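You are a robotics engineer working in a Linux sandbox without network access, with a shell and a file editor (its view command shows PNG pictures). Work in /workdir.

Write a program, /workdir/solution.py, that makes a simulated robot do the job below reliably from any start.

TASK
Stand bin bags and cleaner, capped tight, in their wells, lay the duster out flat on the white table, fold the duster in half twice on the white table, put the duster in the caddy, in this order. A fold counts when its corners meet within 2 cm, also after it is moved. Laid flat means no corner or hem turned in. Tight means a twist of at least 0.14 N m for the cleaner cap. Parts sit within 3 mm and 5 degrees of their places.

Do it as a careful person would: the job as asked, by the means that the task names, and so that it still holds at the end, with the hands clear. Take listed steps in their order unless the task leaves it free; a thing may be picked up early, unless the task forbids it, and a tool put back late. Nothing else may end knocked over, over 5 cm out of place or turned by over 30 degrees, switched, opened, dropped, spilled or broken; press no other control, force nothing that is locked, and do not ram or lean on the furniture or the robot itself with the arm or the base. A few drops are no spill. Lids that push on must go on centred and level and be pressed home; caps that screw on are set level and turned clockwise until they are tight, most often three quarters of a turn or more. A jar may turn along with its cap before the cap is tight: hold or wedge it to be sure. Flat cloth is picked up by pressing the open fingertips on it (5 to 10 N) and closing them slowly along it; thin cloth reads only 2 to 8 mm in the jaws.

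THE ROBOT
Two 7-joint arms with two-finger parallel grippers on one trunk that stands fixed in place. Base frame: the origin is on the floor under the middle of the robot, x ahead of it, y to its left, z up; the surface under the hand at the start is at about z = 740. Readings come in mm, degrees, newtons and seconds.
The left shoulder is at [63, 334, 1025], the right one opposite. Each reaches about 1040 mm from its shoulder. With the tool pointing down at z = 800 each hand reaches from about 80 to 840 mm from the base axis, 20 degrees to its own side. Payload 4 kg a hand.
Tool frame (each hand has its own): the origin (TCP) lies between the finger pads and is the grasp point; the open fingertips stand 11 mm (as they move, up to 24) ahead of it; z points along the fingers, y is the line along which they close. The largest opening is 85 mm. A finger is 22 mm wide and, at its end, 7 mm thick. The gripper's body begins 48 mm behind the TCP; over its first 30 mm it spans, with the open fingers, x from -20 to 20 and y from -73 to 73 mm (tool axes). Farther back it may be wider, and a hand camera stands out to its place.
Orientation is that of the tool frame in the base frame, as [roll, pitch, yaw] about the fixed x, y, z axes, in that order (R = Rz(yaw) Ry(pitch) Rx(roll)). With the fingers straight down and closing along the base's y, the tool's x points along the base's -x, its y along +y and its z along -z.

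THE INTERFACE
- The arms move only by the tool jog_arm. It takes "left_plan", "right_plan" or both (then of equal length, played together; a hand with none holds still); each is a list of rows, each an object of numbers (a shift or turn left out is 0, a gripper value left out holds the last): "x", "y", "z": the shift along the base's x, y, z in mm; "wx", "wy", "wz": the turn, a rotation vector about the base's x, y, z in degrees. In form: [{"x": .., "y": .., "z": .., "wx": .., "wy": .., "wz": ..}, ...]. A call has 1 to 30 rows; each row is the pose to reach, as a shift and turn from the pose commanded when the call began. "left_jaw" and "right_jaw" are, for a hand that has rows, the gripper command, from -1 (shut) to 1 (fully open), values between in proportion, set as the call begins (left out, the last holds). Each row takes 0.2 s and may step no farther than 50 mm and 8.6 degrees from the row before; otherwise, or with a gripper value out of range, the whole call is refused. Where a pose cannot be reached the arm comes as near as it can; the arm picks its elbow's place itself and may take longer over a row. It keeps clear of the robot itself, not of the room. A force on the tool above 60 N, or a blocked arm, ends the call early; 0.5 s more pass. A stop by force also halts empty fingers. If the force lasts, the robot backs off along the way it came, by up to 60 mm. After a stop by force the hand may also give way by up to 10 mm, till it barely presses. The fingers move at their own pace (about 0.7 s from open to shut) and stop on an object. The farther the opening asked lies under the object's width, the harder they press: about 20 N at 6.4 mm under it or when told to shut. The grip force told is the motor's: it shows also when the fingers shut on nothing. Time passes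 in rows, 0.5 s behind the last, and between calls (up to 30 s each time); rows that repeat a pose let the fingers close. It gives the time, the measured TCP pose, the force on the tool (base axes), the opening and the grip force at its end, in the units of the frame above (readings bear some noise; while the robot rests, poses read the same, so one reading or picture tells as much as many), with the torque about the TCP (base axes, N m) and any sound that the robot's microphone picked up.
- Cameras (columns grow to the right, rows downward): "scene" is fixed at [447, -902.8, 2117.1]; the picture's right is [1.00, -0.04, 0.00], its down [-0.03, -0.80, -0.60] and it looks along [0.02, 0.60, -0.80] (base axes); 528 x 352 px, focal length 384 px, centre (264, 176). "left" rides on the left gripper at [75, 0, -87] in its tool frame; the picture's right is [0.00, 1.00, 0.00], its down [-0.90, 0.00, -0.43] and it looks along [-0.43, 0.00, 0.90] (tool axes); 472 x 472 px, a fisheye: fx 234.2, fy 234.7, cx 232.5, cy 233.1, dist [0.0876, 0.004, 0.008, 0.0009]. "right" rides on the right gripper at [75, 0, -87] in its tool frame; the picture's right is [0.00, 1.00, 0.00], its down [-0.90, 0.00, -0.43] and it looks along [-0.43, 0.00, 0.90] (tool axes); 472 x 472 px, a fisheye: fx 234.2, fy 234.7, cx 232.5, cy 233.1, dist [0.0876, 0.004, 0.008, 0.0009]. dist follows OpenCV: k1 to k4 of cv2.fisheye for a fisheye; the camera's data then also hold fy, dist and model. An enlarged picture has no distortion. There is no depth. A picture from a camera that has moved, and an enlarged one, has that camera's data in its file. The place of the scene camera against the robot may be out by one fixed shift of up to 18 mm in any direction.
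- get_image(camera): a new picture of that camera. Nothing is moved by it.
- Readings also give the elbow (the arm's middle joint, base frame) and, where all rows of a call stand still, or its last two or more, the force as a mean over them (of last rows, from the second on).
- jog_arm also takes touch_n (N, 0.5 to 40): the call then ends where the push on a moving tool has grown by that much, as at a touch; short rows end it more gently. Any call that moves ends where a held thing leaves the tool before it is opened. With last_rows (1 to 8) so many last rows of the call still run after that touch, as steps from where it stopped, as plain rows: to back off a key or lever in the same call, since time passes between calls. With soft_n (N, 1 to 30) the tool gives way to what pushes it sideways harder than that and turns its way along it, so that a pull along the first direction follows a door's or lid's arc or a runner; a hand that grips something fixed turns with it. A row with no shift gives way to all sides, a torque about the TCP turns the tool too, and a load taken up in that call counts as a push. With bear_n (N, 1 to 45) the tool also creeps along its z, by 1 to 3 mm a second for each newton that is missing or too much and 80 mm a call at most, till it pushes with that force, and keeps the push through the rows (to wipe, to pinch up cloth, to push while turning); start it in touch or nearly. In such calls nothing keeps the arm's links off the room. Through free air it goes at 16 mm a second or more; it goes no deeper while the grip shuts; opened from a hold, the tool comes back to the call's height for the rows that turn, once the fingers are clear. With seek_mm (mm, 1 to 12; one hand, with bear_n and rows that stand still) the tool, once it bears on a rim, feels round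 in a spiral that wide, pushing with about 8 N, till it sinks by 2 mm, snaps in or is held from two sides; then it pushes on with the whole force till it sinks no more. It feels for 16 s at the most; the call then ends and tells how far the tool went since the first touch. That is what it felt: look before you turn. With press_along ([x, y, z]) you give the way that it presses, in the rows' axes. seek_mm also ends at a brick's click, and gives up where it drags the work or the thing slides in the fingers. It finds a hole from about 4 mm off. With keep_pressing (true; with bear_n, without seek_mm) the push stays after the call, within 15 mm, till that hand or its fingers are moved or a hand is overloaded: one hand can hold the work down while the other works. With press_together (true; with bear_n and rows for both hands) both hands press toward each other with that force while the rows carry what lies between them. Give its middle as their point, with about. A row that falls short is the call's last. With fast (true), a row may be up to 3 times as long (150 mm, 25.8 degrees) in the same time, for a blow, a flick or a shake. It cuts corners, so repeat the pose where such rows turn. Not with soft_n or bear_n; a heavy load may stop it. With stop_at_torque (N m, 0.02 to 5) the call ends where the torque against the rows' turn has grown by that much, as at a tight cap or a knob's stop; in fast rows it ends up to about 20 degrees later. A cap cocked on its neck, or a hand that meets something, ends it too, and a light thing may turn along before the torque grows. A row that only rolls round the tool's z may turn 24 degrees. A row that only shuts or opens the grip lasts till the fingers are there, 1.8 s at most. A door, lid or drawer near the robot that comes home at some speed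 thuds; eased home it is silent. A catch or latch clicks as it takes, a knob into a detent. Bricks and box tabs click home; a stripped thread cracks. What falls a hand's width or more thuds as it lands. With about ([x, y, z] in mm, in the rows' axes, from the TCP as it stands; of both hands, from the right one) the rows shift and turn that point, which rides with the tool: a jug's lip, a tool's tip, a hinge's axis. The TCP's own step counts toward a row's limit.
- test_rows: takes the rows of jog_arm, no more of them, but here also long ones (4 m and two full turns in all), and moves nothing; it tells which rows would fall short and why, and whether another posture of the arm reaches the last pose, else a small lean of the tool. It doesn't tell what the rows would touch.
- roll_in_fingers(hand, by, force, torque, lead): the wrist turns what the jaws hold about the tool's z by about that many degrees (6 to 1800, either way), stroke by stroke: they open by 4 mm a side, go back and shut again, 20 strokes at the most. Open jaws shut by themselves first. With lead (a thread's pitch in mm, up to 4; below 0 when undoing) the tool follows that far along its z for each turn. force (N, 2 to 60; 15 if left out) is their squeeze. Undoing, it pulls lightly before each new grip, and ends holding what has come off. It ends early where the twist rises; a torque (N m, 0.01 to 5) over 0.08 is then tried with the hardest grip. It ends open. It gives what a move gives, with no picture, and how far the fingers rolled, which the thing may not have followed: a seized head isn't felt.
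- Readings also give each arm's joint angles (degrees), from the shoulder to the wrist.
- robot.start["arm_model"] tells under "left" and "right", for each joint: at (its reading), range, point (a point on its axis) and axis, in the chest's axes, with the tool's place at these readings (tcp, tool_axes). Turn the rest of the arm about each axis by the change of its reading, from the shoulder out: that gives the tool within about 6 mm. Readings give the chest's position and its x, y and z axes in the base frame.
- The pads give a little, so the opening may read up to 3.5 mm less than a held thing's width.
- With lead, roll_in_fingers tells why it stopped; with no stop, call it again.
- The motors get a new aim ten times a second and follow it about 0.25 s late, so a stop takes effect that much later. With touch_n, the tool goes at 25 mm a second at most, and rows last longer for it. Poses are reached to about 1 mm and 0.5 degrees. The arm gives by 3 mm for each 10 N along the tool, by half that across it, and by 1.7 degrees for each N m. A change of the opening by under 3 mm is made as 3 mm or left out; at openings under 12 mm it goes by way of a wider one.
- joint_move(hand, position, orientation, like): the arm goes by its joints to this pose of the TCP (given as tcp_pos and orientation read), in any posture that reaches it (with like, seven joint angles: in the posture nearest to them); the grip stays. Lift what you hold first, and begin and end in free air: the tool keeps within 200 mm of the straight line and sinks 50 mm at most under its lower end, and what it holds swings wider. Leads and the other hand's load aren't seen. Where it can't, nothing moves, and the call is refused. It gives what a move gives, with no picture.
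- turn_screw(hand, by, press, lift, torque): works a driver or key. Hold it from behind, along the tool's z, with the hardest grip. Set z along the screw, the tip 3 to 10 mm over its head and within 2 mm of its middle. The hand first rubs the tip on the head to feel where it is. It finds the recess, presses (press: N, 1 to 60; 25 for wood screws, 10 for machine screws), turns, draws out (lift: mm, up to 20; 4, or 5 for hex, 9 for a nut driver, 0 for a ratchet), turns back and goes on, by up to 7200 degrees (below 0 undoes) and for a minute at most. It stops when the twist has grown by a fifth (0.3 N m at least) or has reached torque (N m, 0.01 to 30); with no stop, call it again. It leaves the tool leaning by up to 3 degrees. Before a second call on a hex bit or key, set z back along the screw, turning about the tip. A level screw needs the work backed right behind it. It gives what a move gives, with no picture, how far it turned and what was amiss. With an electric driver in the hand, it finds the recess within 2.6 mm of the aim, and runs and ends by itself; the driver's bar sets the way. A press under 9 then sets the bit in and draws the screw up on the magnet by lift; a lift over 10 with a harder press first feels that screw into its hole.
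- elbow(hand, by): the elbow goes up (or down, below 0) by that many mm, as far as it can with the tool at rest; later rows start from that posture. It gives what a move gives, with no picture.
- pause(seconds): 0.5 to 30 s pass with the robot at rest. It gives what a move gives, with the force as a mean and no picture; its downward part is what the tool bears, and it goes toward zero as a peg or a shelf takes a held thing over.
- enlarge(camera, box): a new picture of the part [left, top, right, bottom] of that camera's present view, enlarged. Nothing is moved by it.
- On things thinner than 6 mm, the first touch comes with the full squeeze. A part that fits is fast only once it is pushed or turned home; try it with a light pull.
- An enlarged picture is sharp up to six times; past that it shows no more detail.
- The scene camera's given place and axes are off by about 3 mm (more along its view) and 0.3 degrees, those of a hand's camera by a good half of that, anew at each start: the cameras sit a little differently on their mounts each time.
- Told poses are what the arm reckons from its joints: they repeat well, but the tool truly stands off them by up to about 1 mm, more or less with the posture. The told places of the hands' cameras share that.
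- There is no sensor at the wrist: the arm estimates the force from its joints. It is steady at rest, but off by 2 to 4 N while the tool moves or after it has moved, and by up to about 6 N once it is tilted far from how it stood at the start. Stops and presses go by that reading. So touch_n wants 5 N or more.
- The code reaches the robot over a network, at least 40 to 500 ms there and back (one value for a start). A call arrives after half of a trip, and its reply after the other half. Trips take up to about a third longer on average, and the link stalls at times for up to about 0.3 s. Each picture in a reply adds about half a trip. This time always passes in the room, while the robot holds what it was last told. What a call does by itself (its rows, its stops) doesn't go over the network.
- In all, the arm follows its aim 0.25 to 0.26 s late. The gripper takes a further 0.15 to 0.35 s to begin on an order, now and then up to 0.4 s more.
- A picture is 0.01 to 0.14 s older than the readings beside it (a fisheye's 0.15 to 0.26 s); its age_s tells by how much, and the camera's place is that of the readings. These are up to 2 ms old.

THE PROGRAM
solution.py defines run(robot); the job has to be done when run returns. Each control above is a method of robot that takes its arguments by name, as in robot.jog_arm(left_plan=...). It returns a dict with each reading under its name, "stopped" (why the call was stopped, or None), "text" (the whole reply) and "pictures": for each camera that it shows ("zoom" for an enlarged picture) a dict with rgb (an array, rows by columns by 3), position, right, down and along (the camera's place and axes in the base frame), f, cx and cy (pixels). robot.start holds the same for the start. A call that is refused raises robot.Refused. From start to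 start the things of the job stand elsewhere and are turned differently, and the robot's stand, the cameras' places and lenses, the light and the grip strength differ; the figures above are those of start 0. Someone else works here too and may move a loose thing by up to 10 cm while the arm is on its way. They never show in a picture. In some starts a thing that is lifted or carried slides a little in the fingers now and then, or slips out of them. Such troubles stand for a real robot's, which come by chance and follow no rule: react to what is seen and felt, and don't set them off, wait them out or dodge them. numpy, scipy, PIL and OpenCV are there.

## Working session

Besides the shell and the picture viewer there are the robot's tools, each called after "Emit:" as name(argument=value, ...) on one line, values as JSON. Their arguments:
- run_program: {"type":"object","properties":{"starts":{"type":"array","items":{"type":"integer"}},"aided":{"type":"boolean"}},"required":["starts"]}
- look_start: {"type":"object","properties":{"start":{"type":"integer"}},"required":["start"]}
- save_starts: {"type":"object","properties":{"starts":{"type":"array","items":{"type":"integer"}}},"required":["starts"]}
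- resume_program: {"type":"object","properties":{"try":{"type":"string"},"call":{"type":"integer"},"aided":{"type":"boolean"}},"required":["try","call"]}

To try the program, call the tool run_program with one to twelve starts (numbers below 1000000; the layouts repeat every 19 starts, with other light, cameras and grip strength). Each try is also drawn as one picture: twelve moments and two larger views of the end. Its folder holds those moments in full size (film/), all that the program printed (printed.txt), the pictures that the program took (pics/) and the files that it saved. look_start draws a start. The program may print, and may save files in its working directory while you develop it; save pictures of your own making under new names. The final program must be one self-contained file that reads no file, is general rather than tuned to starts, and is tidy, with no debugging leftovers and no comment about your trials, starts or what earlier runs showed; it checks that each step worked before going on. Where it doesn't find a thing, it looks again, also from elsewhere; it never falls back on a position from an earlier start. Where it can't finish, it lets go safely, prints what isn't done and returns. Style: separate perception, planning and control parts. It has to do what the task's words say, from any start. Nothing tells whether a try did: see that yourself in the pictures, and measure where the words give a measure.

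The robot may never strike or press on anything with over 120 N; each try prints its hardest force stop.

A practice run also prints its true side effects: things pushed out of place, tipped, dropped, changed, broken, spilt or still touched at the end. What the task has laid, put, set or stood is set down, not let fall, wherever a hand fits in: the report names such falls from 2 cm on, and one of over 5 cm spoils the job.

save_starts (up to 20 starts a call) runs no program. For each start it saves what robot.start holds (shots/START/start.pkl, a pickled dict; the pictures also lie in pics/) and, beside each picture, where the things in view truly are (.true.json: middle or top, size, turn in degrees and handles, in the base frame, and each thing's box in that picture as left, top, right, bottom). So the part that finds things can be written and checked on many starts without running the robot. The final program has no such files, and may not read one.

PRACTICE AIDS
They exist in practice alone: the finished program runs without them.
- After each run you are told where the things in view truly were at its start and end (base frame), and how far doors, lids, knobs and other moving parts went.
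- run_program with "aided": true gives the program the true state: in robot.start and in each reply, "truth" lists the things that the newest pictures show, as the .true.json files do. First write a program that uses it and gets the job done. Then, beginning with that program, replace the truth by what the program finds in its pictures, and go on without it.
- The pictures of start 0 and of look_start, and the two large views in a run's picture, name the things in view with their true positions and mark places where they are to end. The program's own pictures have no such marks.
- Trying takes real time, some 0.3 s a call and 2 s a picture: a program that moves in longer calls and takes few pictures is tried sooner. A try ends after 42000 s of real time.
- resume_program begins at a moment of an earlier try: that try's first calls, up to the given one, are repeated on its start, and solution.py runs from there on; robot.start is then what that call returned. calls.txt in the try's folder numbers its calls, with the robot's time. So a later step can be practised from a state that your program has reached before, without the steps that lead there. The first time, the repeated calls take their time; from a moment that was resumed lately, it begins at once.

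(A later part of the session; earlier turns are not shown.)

View /workdir/tmp/a.png

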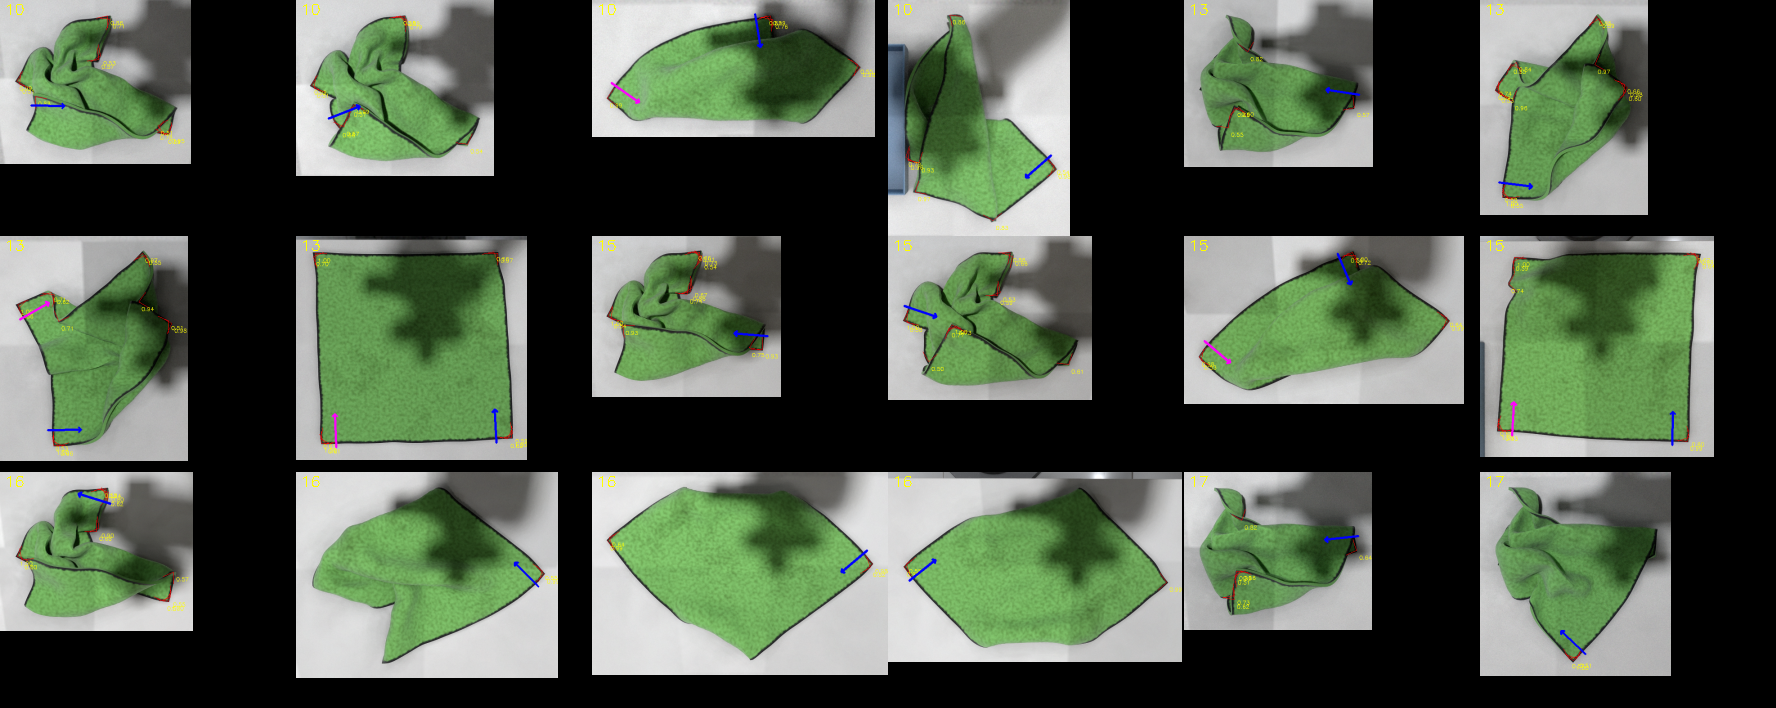

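```bash
cd /workdir && ls -la . src dev tmp | head -120 && wc -l src/*.py && cat src/a_geometry.py src/c_cloth_vision.py
```

```text
.:
total 44
drwxr-xr-x  9 agent agent 4096 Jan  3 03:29 .
drwxr-xr-x 22 root  root  4096 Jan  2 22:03 ..
drwxr-xr-x  3 agent agent 4096 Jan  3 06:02 dev
-rw-r--r--  1 agent agent  851 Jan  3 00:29 mont.py
drwxr-xr-x  2 agent agent 4096 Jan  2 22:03 pics
drwxr-xr-x 76 agent agent 4096 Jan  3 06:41 runs
drwxr-xr-x 21 agent agent 4096 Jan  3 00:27 shots
-rw-r--r--  1 agent agent   67 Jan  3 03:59 solution.py
drwxr-xr-x  2 agent agent 4096 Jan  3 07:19 src
drwxr-xr-x  3 agent agent 4096 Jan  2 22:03 start0
drwxr-xr-x  2 agent agent 4096 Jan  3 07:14 tmp

dev:
total 76
drwxr-xr-x 3 agent agent 4096 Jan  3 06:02 .
drwxr-xr-x 9 agent agent 4096 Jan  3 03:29 ..
drwxr-xr-x 2 agent agent 4096 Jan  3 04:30 __pycache__
-rw-r--r-- 1 agent agent 2470 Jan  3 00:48 devrig.py
-rw-r--r-- 1 agent agent 5260 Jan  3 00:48 exp1.py
-rw-r--r-- 1 agent agent 6972 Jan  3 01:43 exp2.py
-rw-r--r-- 1 agent agent 7926 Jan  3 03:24 exp3.py
-rw-r--r-- 1 agent agent 4485 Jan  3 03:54 exp4.py
-rw-r--r-- 1 agent agent  895 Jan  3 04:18 exp5.py
-rw-r--r-- 1 agent agent  593 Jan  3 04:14 head.py
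-rw-r--r-- 1 agent agent  680 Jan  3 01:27 last.sh
-rw-r--r-- 1 agent agent 8016 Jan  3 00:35 lib.py
-rw-r--r-- 1 agent agent 1310 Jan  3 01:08 pinches.py
-rw-r--r-- 1 agent agent 1578 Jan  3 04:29 viz.py

src:
total 104
drwxr-xr-x 2 agent agent  4096 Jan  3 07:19 .
drwxr-xr-x 9 agent agent  4096 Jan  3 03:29 ..
-rw-r--r-- 1 agent agent  4769 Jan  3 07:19 a_geometry.py
-rw-r--r-- 1 agent agent 13487 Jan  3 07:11 b_vision.py
-rw-r--r-- 1 agent agent  6127 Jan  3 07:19 c_cloth_vision.py
-rw-r--r-- 1 agent agent  7246 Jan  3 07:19 e_planning.py
-rw-r--r-- 1 agent agent  8314 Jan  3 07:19 f_cloth_planning.py
-rw-r--r-- 1 agent agent  7539 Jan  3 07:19 g_control.py
-rw-r--r-- 1 agent agent 20636 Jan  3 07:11 h_things.py
-rw-r--r-- 1 agent agent 12085 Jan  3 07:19 i_duster.py

tmp:
total 18180
drwxr-xr-x 2 agent agent    4096 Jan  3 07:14 .
drwxr-xr-x 9 agent agent    4096 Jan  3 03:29 ..
-rw-r--r-- 1 agent agent 1205105 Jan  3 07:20 a.png
-rw-r--r-- 1 agent agent 3138835 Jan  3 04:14 b.png
-rw-r--r-- 1 agent agent     910 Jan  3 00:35 k.py
-rw-r--r-- 1 agent agent 3615182 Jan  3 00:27 lefts.png
-rw-r--r-- 1 agent agent 2041878 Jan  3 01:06 m.png
-rw-r--r-- 1 agent agent    2722 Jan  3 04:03 meas.py
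-rw-r--r-- 1 agent agent 3543482 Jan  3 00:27 rights.png
-rw-r--r-- 1 agent agent 2299914 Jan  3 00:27 scenes_a.png
-rw-r--r-- 1 agent agent 2719023 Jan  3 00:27 scenes_b.png
-rw-r--r-- 1 agent agent     790 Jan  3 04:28 t1.py
-rw-r--r-- 1 agent agent     368 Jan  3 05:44 t2.py
-rw-r--r-- 1 agent agent     493 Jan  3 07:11 t3.py
-rw-r--r-- 1 agent agent    1644 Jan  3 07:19 t4.py
-rw-r--r-- 1 agent agent     934 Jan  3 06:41 trials.py
  144 src/a_geometry.py
  293 src/b_vision.py
  128 src/c_cloth_vision.py
  166 src/e_planning.py
  187 src/f_cloth_planning.py
  170 src/g_control.py
  449 src/h_things.py
  244 src/i_duster.py
 1781 total
"""Pack the cleaning caddy: bin bags, capped cleaner, and the duster laid out and folded twice.

Parts: geometry, perception (pictures to places), planning (places to poses),
control (poses to robot calls) and the job itself.  Lengths are mm, angles degrees.
"""
import math
from dataclasses import dataclass, field, replace
from functools import cached_property
from itertools import product

import cv2
import numpy as np
from scipy import ndimage, optimize, signal
from scipy.spatial.transform import Rotation

# ======================================================================
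# Geometry
# ======================================================================

HANDS = ("left", "right")
TABLE_Z = 740.0
TABLE_SIZE = np.array([580.0, 1200.0])
FINGERS_DOWN = np.diag([-1.0, 1.0, -1.0])


def vec(*values):
    return np.array(values, float)


def at_height(point, z):
    return vec(point[0], point[1], z)


def norm(v):
    return float(np.linalg.norm(v))


def unit(v):
    return np.asarray(v, float) / max(norm(v), 1e-9)


def heading(v):
    return math.degrees(math.atan2(v[1], v[0]))


def direction(angle):
    return vec(math.cos(math.radians(angle)), math.sin(math.radians(angle)))


def wrap(angle, period=360.0):
    return (angle + period / 2) % period - period / 2


def cross2(a, b):
    return a[0] * b[1] - a[1] * b[0]


def left_of(v):
    return vec(-v[1], v[0])


def turn_matrix(rotvec):
    return Rotation.from_rotvec(rotvec, degrees=True).as_matrix()


def turn_between(start, end):
    return Rotation.from_matrix(end @ start.T).as_rotvec(degrees=True)


@dataclass
class Pose:
    """A tool pose: fingers down, turned by `yaw`, their tips then swung out by `lean` (x, y)."""
    point: np.ndarray
    yaw: float
    lean: np.ndarray = field(default_factory=lambda: np.zeros(2))

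    @property
    def axes(self):
        swing = turn_matrix([self.lean[1], -self.lean[0], 0.0])
        return swing @ turn_matrix([0.0, 0.0, self.yaw]) @ FINGERS_DOWN

    def shifted(self, x=0.0, y=0.0, z=0.0):
        return replace(self, point=self.point + vec(x, y, z))

    def at(self, z):
        return replace(self, point=at_height(self.point, z))

    def backed(self, distance):
        return replace(self, point=self.point - self.axes[:, 2] * distance)

    def toward(self, other, share):
        return Pose(self.point + (other.point - self.point) * share,
                    self.yaw + (other.yaw - self.yaw) * share,
                    self.lean + (other.lean - self.lean) * share)

    @staticmethod
    def from_axes(point, axes, yaw_near):
        along = axes[:, 2]
        lean = unit(along[:2]) * math.degrees(math.acos(np.clip(-along[2], -1, 1)))
        level = turn_matrix([-lean[1], lean[0], 0.0]) @ axes
        return Pose(point, yaw_near + wrap(heading(level[:, 1]) - 90 - yaw_near), lean)


class Camera:
    """Projection of one picture, pinhole or fisheye."""

    def __init__(self, data):
        self.rgb = data.get("rgb")
        self.position = np.asarray(data["position"], float)
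        self.axes = np.array([data["right"], data["down"], data["along"]], float)
        self.focal = vec(data["f"], data.get("fy", data["f"]))
        self.centre = vec(data["cx"], data["cy"])
        self.dist = np.asarray(data["dist"], float) if data.get("model") == "fisheye" else None

    def _fisheye_radius(self, angle):
        return angle * (1 + sum(k * angle ** (2 * i + 2) for i, k in enumerate(self.dist)))

    def project(self, points):
        local = (np.asarray(points, float) - self.position) @ self.axes.T
        if self.dist is None:
            scale = 1 / np.maximum(local[..., 2], 1e-6)
        else:
            radius = np.hypot(local[..., 0], local[..., 1]) + 1e-9
            scale = self._fisheye_radius(np.arctan2(radius, local[..., 2])) / radius
        return self.centre + self.focal * local[..., :2] * scale[..., None] + PIXEL_SHIFT

    def rays(self, pixels):
        flat = (np.asarray(pixels, float) - PIXEL_SHIFT - self.centre) / self.focal
        depth = np.ones(flat.shape[:-1])
        if self.dist is not None:
            radius = np.linalg.norm(flat, axis=-1) + 1e-9
            angles = np.linspace(0, 1.5, 600)
            angle = np.interp(radius, self._fisheye_radius(angles), angles)
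            flat, depth = flat * (np.sin(angle) / radius)[..., None], np.cos(angle)
        rays = np.concatenate([flat, depth[..., None]], -1) @ self.axes
        return rays / np.linalg.norm(rays, axis=-1, keepdims=True)

    def slide(self, point, z):
        """The place at height z that lies on the same line of sight as `point`."""
        ray = np.asarray(point, float) - self.position
        return self.position + ray * ((z - self.position[2]) / ray[..., 2:3])


PIXEL_SHIFT = -0.5


# ----------------------------------------------------------------------
# The duster
# ----------------------------------------------------------------------

DUSTER_SIDE = 292.0
RUN_STEP = 2.0


@dataclass
class Corner:
    """A corner of the duster: its tip, the headings of its two hems and how clearly it shows."""
    tip: np.ndarray
    hems: tuple
    score: float

    @property
    def inward(self):
        return unit(direction(self.hems[0]) + direction(self.hems[1]))


class ClothView(TopView):
    """The duster's green, its dark hem and its outline in a top view."""

    def __init__(self, cameras, centre, half, z, step):
        super().__init__(cameras, centre, half, z, step)
        red, green, blue = np.moveaxis(self.blur(self.rgb, 0.7), -1, 0)
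        tint = (green - np.maximum(red, blue)) / (green + 8)
        self.green = (tint > 0.13) & (red > blue - 0.12 * green) & self.seen
        self.green = self.morph(self.green, cv2.MORPH_OPEN, 3)
        around = self.morph(green, cv2.MORPH_CLOSE, 9)
        darkness = (around - green) / (around + 4)
        greyness = np.clip((0.42 - tint) / 0.2, 0, 1)
        near_green = self.morph(self.green, cv2.MORPH_DILATE, 13)
        self.hem = np.clip((darkness - 0.12) / 0.25, 0, 1) * greyness * near_green * self.seen
        self.mask = largest_patch(self.morph(self.green | (self.hem > 0.5), cv2.MORPH_CLOSE, 5))

    @property
    def area(self):
        return self.mask.sum() * self.step ** 2

    def outline(self):
        return resampled(self.outline_of(self.mask), RUN_STEP)

    @cached_property
    def corners(self):
        """The places where two hems end in a right angle round green cloth, the clearest first."""
        seeds = self.place(np.argwhere((self.hem > 0.4) & self.morph(self.mask, cv2.MORPH_DILATE, 7)))
        if not len(seeds):
            return []
        headings = np.arange(0, 360, 6)
        spokes = np.array([direction(a) for a in headings])

        def along(image, radii):
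            return self.sample(image, seeds[:, None, None] + spokes[None, :, None] * radii[:, None])

        hem = self.blur(self.morph(self.hem, cv2.MORPH_DILATE, 2), 0.6)
        stretches = along(hem, np.linspace(3, 19, 9)).reshape(len(seeds), -1, 3, 3).mean(-1)
        arm = 0.5 * (stretches.min(-1) + stretches.mean(-1))
        onward = np.roll(along(hem, np.linspace(6, 14, 4)).mean(-1), len(headings) // 2, axis=1)
        fill = along(self.green & (self.hem < 0.3), np.linspace(8, 16, 3)).mean(-1)
        best = np.full(len(seeds), -1.0)
        best_hems = np.zeros((len(seeds), 2))
        for gap in range(10, 21):
            inside = np.mean([np.roll(fill, -k, axis=1) for k in range(4, gap - 3)], axis=0)
            score = (np.minimum(arm, np.roll(arm, -gap, axis=1)) * inside
                     - 0.5 * np.maximum(onward, np.roll(onward, -gap, axis=1))
                     - 0.25 * ((gap - 15) / 5) ** 2)
            first = score.argmax(1)
            better = score.max(1) > best
            best[better] = score.max(1)[better]
            best_hems[better] = np.stack([headings[first], headings[first] + 6 * gap], 1)[better]
        found = []
        for i in np.argsort(-best):
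            if best[i] < 0.5:
                break
            if all(norm(seeds[i] - other.tip[:2]) > 6 for other in found):
                found.append(Corner(at_height(seeds[i], self.z), tuple(best_hems[i]), float(best[i])))
        return found

    def corners_near(self, place, inward, reach):
        """The tips of the clear corners within `reach` of the place that open toward `inward`."""
        return [corner.tip[:2] for corner in self.corners
                if norm(corner.tip[:2] - place[:2]) < reach and corner.inward @ unit(inward) > 0.8]

    def flat_corners(self):
        """The four corners, anticlockwise from the near right one, if the duster lies flat; else None."""
        outline = self.outline()
        if self.area < 0.96 * DUSTER_SIDE ** 2 or sum(map(len, self.hem_runs())) < 0.94 * len(outline):
            return None
        turn = wrap(cv2.minAreaRect(outline.astype(np.float32))[2], 90)
        corners = []
        for inward in (direction(turn + angle) for angle in (45, 135, -135, -45)):
            corners += self.corners_near(outline[np.argmin(outline @ inward)], inward, 10)[:1]
        sides = np.linalg.norm(np.roll(corners, 1, axis=0) - corners, axis=-1)
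        return np.array(corners) if len(corners) == 4 and np.abs(sides - DUSTER_SIDE).max() < 14 else None

    def hem_runs(self):
        """The stretches of hem that lie on the outline without a kink, each with the cloth on its left."""
        outline = self.outline()
        if len(outline) < 60:
            return []
        outline = ndimage.gaussian_filter1d(outline, 1.5, axis=0, mode="wrap")
        ahead, behind = np.roll(outline, -6, axis=0) - outline, outline - np.roll(outline, 6, axis=0)
        bend = np.abs(np.arctan2(cross2(behind.T, ahead.T), (behind * ahead).sum(1)))
        kink = (bend > math.radians(38)) & (bend == ndimage.maximum_filter1d(bend, 9, mode="wrap"))
        dark = self.sample(self.morph(self.hem, cv2.MORPH_DILATE, 7), outline)
        hem = ndimage.median_filter(dark, 7, mode="wrap") > 0.4
        breaks = np.flatnonzero(kink | ~hem)
        if not len(breaks):
            return []
        twice = np.vstack([outline, outline])
        ends = np.append(breaks[1:], breaks[0] + len(outline))
        return sorted((twice[start:end + 1] for start, end in zip(breaks, ends) if end - start > 15),
                      key=len, reverse=True)


def resampled(loop, step):
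    """The closed line, anticlockwise, with its points `step` apart."""
    if len(loop) < 3:
        return loop
    if cv2.contourArea(loop.astype(np.float32), oriented=True) < 0:
        loop = loop[::-1]
    loop = ndimage.gaussian_filter1d(loop, 1.5, axis=0, mode="wrap")
    loop = np.vstack([loop, loop[:1]])
    lengths = np.append(0, np.cumsum(np.linalg.norm(np.diff(loop, axis=0), axis=1)))
    return np.column_stack([np.interp(np.arange(0, lengths[-1], step), lengths, part) for part in loop.T])
```

```bash
cd /workdir && cat src/e_planning.py src/f_cloth_planning.py
```

```text
# ======================================================================
# Planning
# ======================================================================

SHOULDERS = {"left": vec(60, 330, 1025), "right": vec(60, -330, 1025)}
UPPER_ARM, FOREARM, WRIST_TO_TCP = 421.0, 314.0, 310.0
CAMERA_ON_TOOL = vec(75, 0, -87)


def other(hand):
    return HANDS[hand == "left"]


def outward(hand, point):
    return unit(np.asarray(point)[:2] - SHOULDERS[hand][:2])


def easy_yaw(hand, point):
    """The yaw at which the last wrist joint is in the middle of its range."""
    return 180 + heading(outward(hand, point))


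def yaw_closing_along(hand, point, line, then_turn=0.0):
    """The yaw that shuts the fingers along `line` and leaves the wrist room for a later turn."""
    middle = easy_yaw(hand, point) - then_turn / 2
    return middle + wrap(heading(line) - 90 - middle, 180)


def comfortable(hand, pose):
    """Whether the arm, elbow up, reaches the pose with its elbow and wrist clear of their ends."""
    along = pose.axes[:, 2]
    reach = pose.point - WRIST_TO_TCP * along - SHOULDERS[hand]
    span = norm(reach)
    if not 262 < span < 724:
        return False
    pitch = (math.atan2(reach[2], norm(reach[:2]))
             - math.acos((FOREARM ** 2 + span ** 2 - UPPER_ARM ** 2) / (2 * FOREARM * span)))
    forearm = np.append(unit(reach[:2]) * math.cos(pitch), math.sin(pitch))
    return forearm @ along > math.cos(math.radians(108))


def within_reach(hand, pose):
    """The pose, leaning as little as it must for the arm to reach it."""
    out = outward(hand, pose.point)
    near = norm(pose.point[:2] - SHOULDERS[hand][:2]) < 300 and pose.point[2] < 900
    for extra in range(80):
        leaning = replace(pose, lean=pose.lean + out * (-extra if near else extra))
        if comfortable(hand, leaning):
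            return leaning
    return pose


def strain(hand, pose):
    """How much more than the pose asks the hand has to lean to get there."""
    reached = within_reach(hand, pose)
    return norm(reached.lean - pose.lean) if comfortable(hand, reached) else 90.0


def tips_ahead(opening):
    return float(np.interp(opening, (20, 32, 45, 60, 70, 85), (24, 23.3, 22, 19, 16.5, 11)))


def tips_pose(hand, tips, yaw, lean=(0, 0), opening=0.0):
    """The pose that has the middle of the fingertips at `tips`."""
    pose = Pose(tips, yaw, vec(*lean))
    lean = within_reach(hand, pose.backed(tips_ahead(opening))).lean
    return replace(pose, lean=lean).backed(tips_ahead(opening))


def viewing_pose(hand, target, distance, yaw=180.0):
    """A pose whose camera sees `target` from `distance` above, well clear of the fingers."""
    pose = Pose(np.asarray(target, float), yaw)
    for _ in range(4):
        point = target - pose.axes @ (CAMERA_ON_TOOL + vec(0, 0, distance))
        pose = within_reach(hand, Pose(point, yaw, pose.lean * 0.5))
    return pose


def plan_rows(starts, goals, steps):
    """Poses, one list a hand and all equally long, that run through the goals in even steps."""
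    rows = {hand: [pose] for hand, pose in starts.items()}
    for index, step in enumerate(steps):
        legs = {hand: (rows[hand][-1], within_reach(hand, way[min(index, len(way) - 1)]))
                for hand, way in goals.items()}
        count = max(math.ceil(max(norm(b.point - a.point) / step, norm(turn_between(a.axes, b.axes)) / 8,
                                  abs(b.yaw - a.yaw) / 8, 0.1)) for a, b in legs.values())
        while True:
            fresh = {hand: [within_reach(hand, a.toward(b, (i + 1) / count)) for i in range(count)]
                     for hand, (a, b) in legs.items()}
            if count > 200 or all(norm(turn_between(a.axes, b.axes)) < 8.4 for hand, poses in fresh.items()
                                  for a, b in zip(poses, poses[1:])):
                break
            count += 1 + count // 4
        for hand, poses in fresh.items():
            rows[hand] += poses
    return rows


@dataclass(frozen=True)
class Hold:
    """How a thing is held from above: how far its foot hangs below the TCP, and how wide it is there."""
    thing: Round
    hang: float
    width: float


HOLDS = {hold.thing: hold for hold in (Hold(ROLL, 98, 36), Hold(BOTTLE, 102, 50), Hold(CAP, 26, 34),
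                                       Hold(CAPPED, 150, 34))}


def side_hold(top):
    """The left hand's pose round a standing bottle, its camera uppermost and clear of the cap."""
    return Pose(at_height(top + vec(0, 3, 0), TABLE_Z + 40), 90.0, vec(0, -75))


def hand_outline(opening):
    """Points on the outside of the hand, in its tool frame."""
    half = opening / 2
    parts = [((-11, 11), (-half - 14, half + 14), (-24, 0)),
             ((-20, 20), (-half - 32, half + 32), (20, 50)),
             ((-20, 20), (-70, -35, 35, 70), (60, 90)),
             ((-55, 0, 50, 100), (-17, 17), (85, 120)),
             ((-40, 0, 40, 80), (-48, 0, 48), (145,))]
    return np.array([(x, y, -behind) for xs, ys, behinds in parts for x in xs for y in ys for behind in behinds])


def clearance(pose, opening, standing, caddy):
    """How near the hand comes to the caddy and to the things, given as {thing: middle of its top}."""
    points = pose.point + hand_outline(opening) @ pose.axes.T
    gaps = [np.hypot(caddy.gap(points), np.maximum(points[:, 2] - WELL_RIM_Z, 0))]
    for thing, top in standing.items():
        aside = np.linalg.norm(points[:, :2] - top[:2], axis=1) - thing.radius
        gaps.append(np.hypot(np.maximum(aside, 0), np.maximum(points[:, 2] - top[2] - 4, 0)))
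    return float(np.min(gaps))


def clearest_grasp(hand, point, opening, standing, caddy):
    """The upright pose at the point that keeps the hand clear with the least turn of the wrist."""
    poses = [Pose(point, 180.0 + turn) for turn in range(-135, 136, 15)]
    return max(poses, key=lambda pose: min(clearance(pose, opening, standing, caddy), 25)
               - abs(pose.yaw - easy_yaw(hand, point)) / 40)


def passing_height(start, end, load, standing, caddy):
    """The height at which the hand and its load clear everything on the straight way between two poses."""
    foot = [np.append(direction(angle) * load.thing.radius * share, load.hang)
            for angle in range(0, 360, 30) for share in (0.5, 1)]
    outline = np.vstack([hand_outline(load.width), foot])
    poses = [start.toward(end, share).at(0) for share in np.linspace(0, 1, 40)]
    parts = np.vstack([pose.point + outline @ pose.axes.T for pose in poses])
    under = np.where(caddy.gap(parts) < 15, WELL_RIM_Z, TABLE_Z)
    for thing, top in standing.items():
        near = np.linalg.norm(parts[:, :2] - top[:2], axis=1) < thing.radius + 25
        under[near] = np.maximum(under[near], top[2])
    return float((under - parts[:, 2]).max()) + 20


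def free_spot(wanted, table, caddy, standing, room):
    """The place on the table nearest to `wanted` with so much room round it."""
    spots = wanted + np.mgrid[-200:201:10, -200:201:10].reshape(2, -1).T
    free = table.holds(spots, 60) & (caddy.gap(spots) > 70)
    for top in standing.values():
        free &= np.linalg.norm(spots - top[:2], axis=1) > room
    return spots[np.argmin(np.linalg.norm(spots - wanted, axis=1) + 1e4 * ~free)]


# ----------------------------------------------------------------------
# Pinches on the duster
# ----------------------------------------------------------------------

@dataclass(frozen=True)
class Stack:
    """How so many layers are pinched.

    The inner finger presses on them `bite` in from their edge.  The outer one, lower by `drop`,
    sweeps the edge in till it stands between the pads as a ridge about `ridge` wide.
    """
    layers: int
    bite: float
    drop: float
    ridge: float

    @property
    def opening(self):
        return self.bite + 8

    @property
    def top(self):
        return TABLE_Z + 2 + 4 * self.layers


SINGLE, DOUBLE, FOURFOLD = Stack(1, 44, 0, 6), Stack(2, 54, 4, 10), Stack(4, 50, 12, 16)
CORNER_INSET = 22.0


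@dataclass(frozen=True)
class Pinch:
    """A hand's pinch with its inner finger on `pin`; `inward` points from the outer finger to it."""
    hand: str
    pin: np.ndarray
    inward: np.ndarray
    yaw: float
    stack: Stack = SINGLE

    @staticmethod
    def on_edge(hand, edge, inward, yaw=None, stack=SINGLE):
        yaw = yaw_closing_along(hand, edge, inward) if yaw is None else yaw
        return Pinch(hand, edge + inward * stack.bite, inward, yaw, stack)

    def pose(self, opening, z):
        """The pose at that opening, with the inner fingertip on the pin at the height z."""
        lean = math.asin(min(self.stack.drop / (opening + 7), 0.38))
        to_middle = np.append(self.inward * math.cos(lean), math.sin(lean)) * -opening / 2
        return Pose(at_height(self.pin, z) + to_middle, self.yaw,
                    self.inward * math.degrees(lean)).backed(tips_ahead(opening))

    @property
    def start(self):
        return self.pose(self.stack.opening, self.stack.top)

    def possible(self, table, caddy, most_strain=6):
        return (table.holds(self.pin - self.inward * self.stack.bite, 6)
                and abs(self.yaw - easy_yaw(self.hand, self.pin)) < 160
                and clearance(self.start, self.stack.opening, {}, caddy) > 4
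                and strain(self.hand, self.start) <= most_strain)


def flat_middle(table, caddy):
    """Where the duster is laid out: beside the caddy and as near as both hands work well."""
    return vec(max(table.low[0] + 20, 310), caddy.middle[1] + CADDY_SIZE[1] / 2 + 50) + DUSTER_SIDE / 2


def hem_point(run, distance):
    """The point so far along a line that has the cloth on its left, and the way into the cloth."""
    index = round(distance / RUN_STEP)
    inward = left_of(unit(run[min(index + 7, len(run) - 1)] - run[max(index - 7, 0)]))
    return run[index] + inward * 2, inward


def run_length(run):
    return (len(run) - 1) * RUN_STEP


@dataclass
class Spread:
    """Two pinches on one hem, `span` apart along it; the cloth is to trail toward `side` * x."""
    pinches: dict
    span: float
    side: int

    @property
    def chord(self):
        return self.pinches["left"].pin - self.pinches["right"].pin

    @property
    def turn(self):
        return wrap(90 - heading(self.chord))

    def end_yaw(self, hand):
        pinch = self.pinches[hand]
        return pinch.yaw + self.turn + wrap(heading(vec(self.side, 0)) - heading(pinch.inward) - self.turn)

    def spare_room(self, middle):
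        """The gap between the hands where they are nearest; none if a wrist would come to its end."""
        room = min(norm(self.chord), self.span)
        for hand, way in zip(HANDS, (1, -1)):
            if abs(self.end_yaw(hand) - easy_yaw(hand, middle + vec(-100, way * 100))) > 160:
                return 0.0
            room -= 55 if direction(self.end_yaw(hand) + 180)[1] * way > 0 else 100
        return room

    def ways(self, middle):
        """Lift the duster till it hangs from the taut hem, then lay it down, drawing it along."""
        bite = SINGLE.bite
        end = middle + vec(self.side * (bite - DUSTER_SIDE / 2), (DUSTER_SIDE - 2 * CORNER_INSET - self.span) / 4)
        start = (self.pinches["left"].pin + self.pinches["right"].pin) / 2
        hung = end + vec(self.side * (DUSTER_SIDE - 6), 0)
        ways = {}
        for hand, way in zip(HANDS, (1, -1)):
            yaw, end_yaw = self.pinches[hand].yaw, self.end_yaw(hand)
            ways[hand] = []
            for share, height in ((0, 70), (0.2, 170), (0.4, 240), (0.6, 290), (0.8, 330), (1, 330)):
                width = norm(self.chord) + (self.span - 3 - norm(self.chord)) * share
                aside = direction(heading(self.chord) + self.turn * share) * way * width / 2
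                tips = at_height(start + (hung - start) * share + aside, TABLE_Z + height)
                ways[hand].append(tips_pose(hand, tips, yaw + (end_yaw - yaw) * share))
            for place, height in ((hung, 255), (end + vec(self.side * 76, 0), 36), (end, 10)):
                ways[hand].append(tips_pose(hand, at_height(place + aside, TABLE_Z + height), end_yaw))
        return ways


def plan_spread(runs, table, caddy, chance):
    """The widest two-handed hold on one of the hems; None if none is wide enough."""
    middle = flat_middle(table, caddy)
    best, best_worth = None, 0.0
    for run in runs:
        luck = chance.uniform(0, 25)
        for insets in product(CORNER_INSET + 2 + vec(0, 25, 50, 80), repeat=2):
            span = run_length(run) - sum(insets)
            if span < 125 or span > DUSTER_SIDE - 30 or span + luck < best_worth:
                continue
            ends = [hem_point(run, insets[0]), hem_point(run, run_length(run) - insets[1])]
            for side, *flips in product((1, -1), (0, 180, -180), (0, 180, -180)):
                spread = Spread({hand: Pinch.on_edge(hand, *end, yaw_closing_along(hand, *end) + flip)
                                 for hand, end, flip in zip(HANDS, ends[::side], flips)}, span, side)
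                room = spread.spare_room(middle)
                worth = span + luck - abs(spread.turn) / 6 - max(60 - room, 0) / 4
                if (worth > best_worth and room > 15 and abs(spread.turn) < 95
                        and all(pinch.possible(table, caddy) for pinch in spread.pinches.values())):
                    best, best_worth = spread, worth
    return best


def plan_trail(view, table, caddy, chance):
    """A left-handed pinch, at a corner if there is one, and the yaw at which the cloth trails from it."""
    options = []
    for run in view.hem_runs():
        length = run_length(run)
        for tip, distance, aslant in ((run[0], CORNER_INSET, 45), (run[-1], length - CORNER_INSET, -45)):
            edge, inward = hem_point(run, distance)
            at_corner = view.corners_near(tip, direction(heading(inward) - aslant), 10)
            options.append((min(length, 120) + 100 * bool(at_corner), edge, inward, aslant, SINGLE))
    outline = view.outline()
    for distance in np.arange(20, run_length(outline) - 20, 40):
        edge, inward = hem_point(outline, distance)
        options.append((norm(edge - outline.mean(0)) / 4, edge, inward, 0, DOUBLE))
    for _, edge, inward, aslant, stack in sorted(options, key=lambda option: chance.uniform(0, 70) - option[0]):
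        turn = wrap(-90 + aslant - heading(inward))
        pinch = Pinch.on_edge("left", edge, inward, yaw_closing_along("left", edge, inward, turn), stack)
        if pinch.possible(table, caddy, most_strain=15):
            return pinch, turn
    return None


def trail_way(pinch, turn, middle):
    """Lift the duster till it hangs free, then lay it down, drawing it away from the caddy."""
    x = middle[0] - 20
    stops = [(x, middle[1] + 60, 330), (x, middle[1] - 110, 420), (x, middle[1] + 140, 90), (x, middle[1] + 230, 10)]
    return ([tips_pose("left", at_height(pinch.pin, TABLE_Z + 110), pinch.yaw)]
            + [tips_pose("left", vec(x, y, TABLE_Z + height), pinch.yaw + turn) for x, y, height in stops])


def fold_way(pinch, goal, shares):
    """Poses at those shares of an arch from the pinch to `goal`, leaning more and more ahead."""
    start = at_height(pinch.pin, pinch.stack.top)
    poses = []
    for share in shares:
        gone = share / 2 + (1 - math.cos(math.pi * share)) / 4
        tips = start + (goal - start) * gone + vec(0, 0, 85 * math.sin(math.pi * share))
        poses.append(tips_pose(pinch.hand, tips, pinch.yaw, pinch.inward * 10))
    return poses
```

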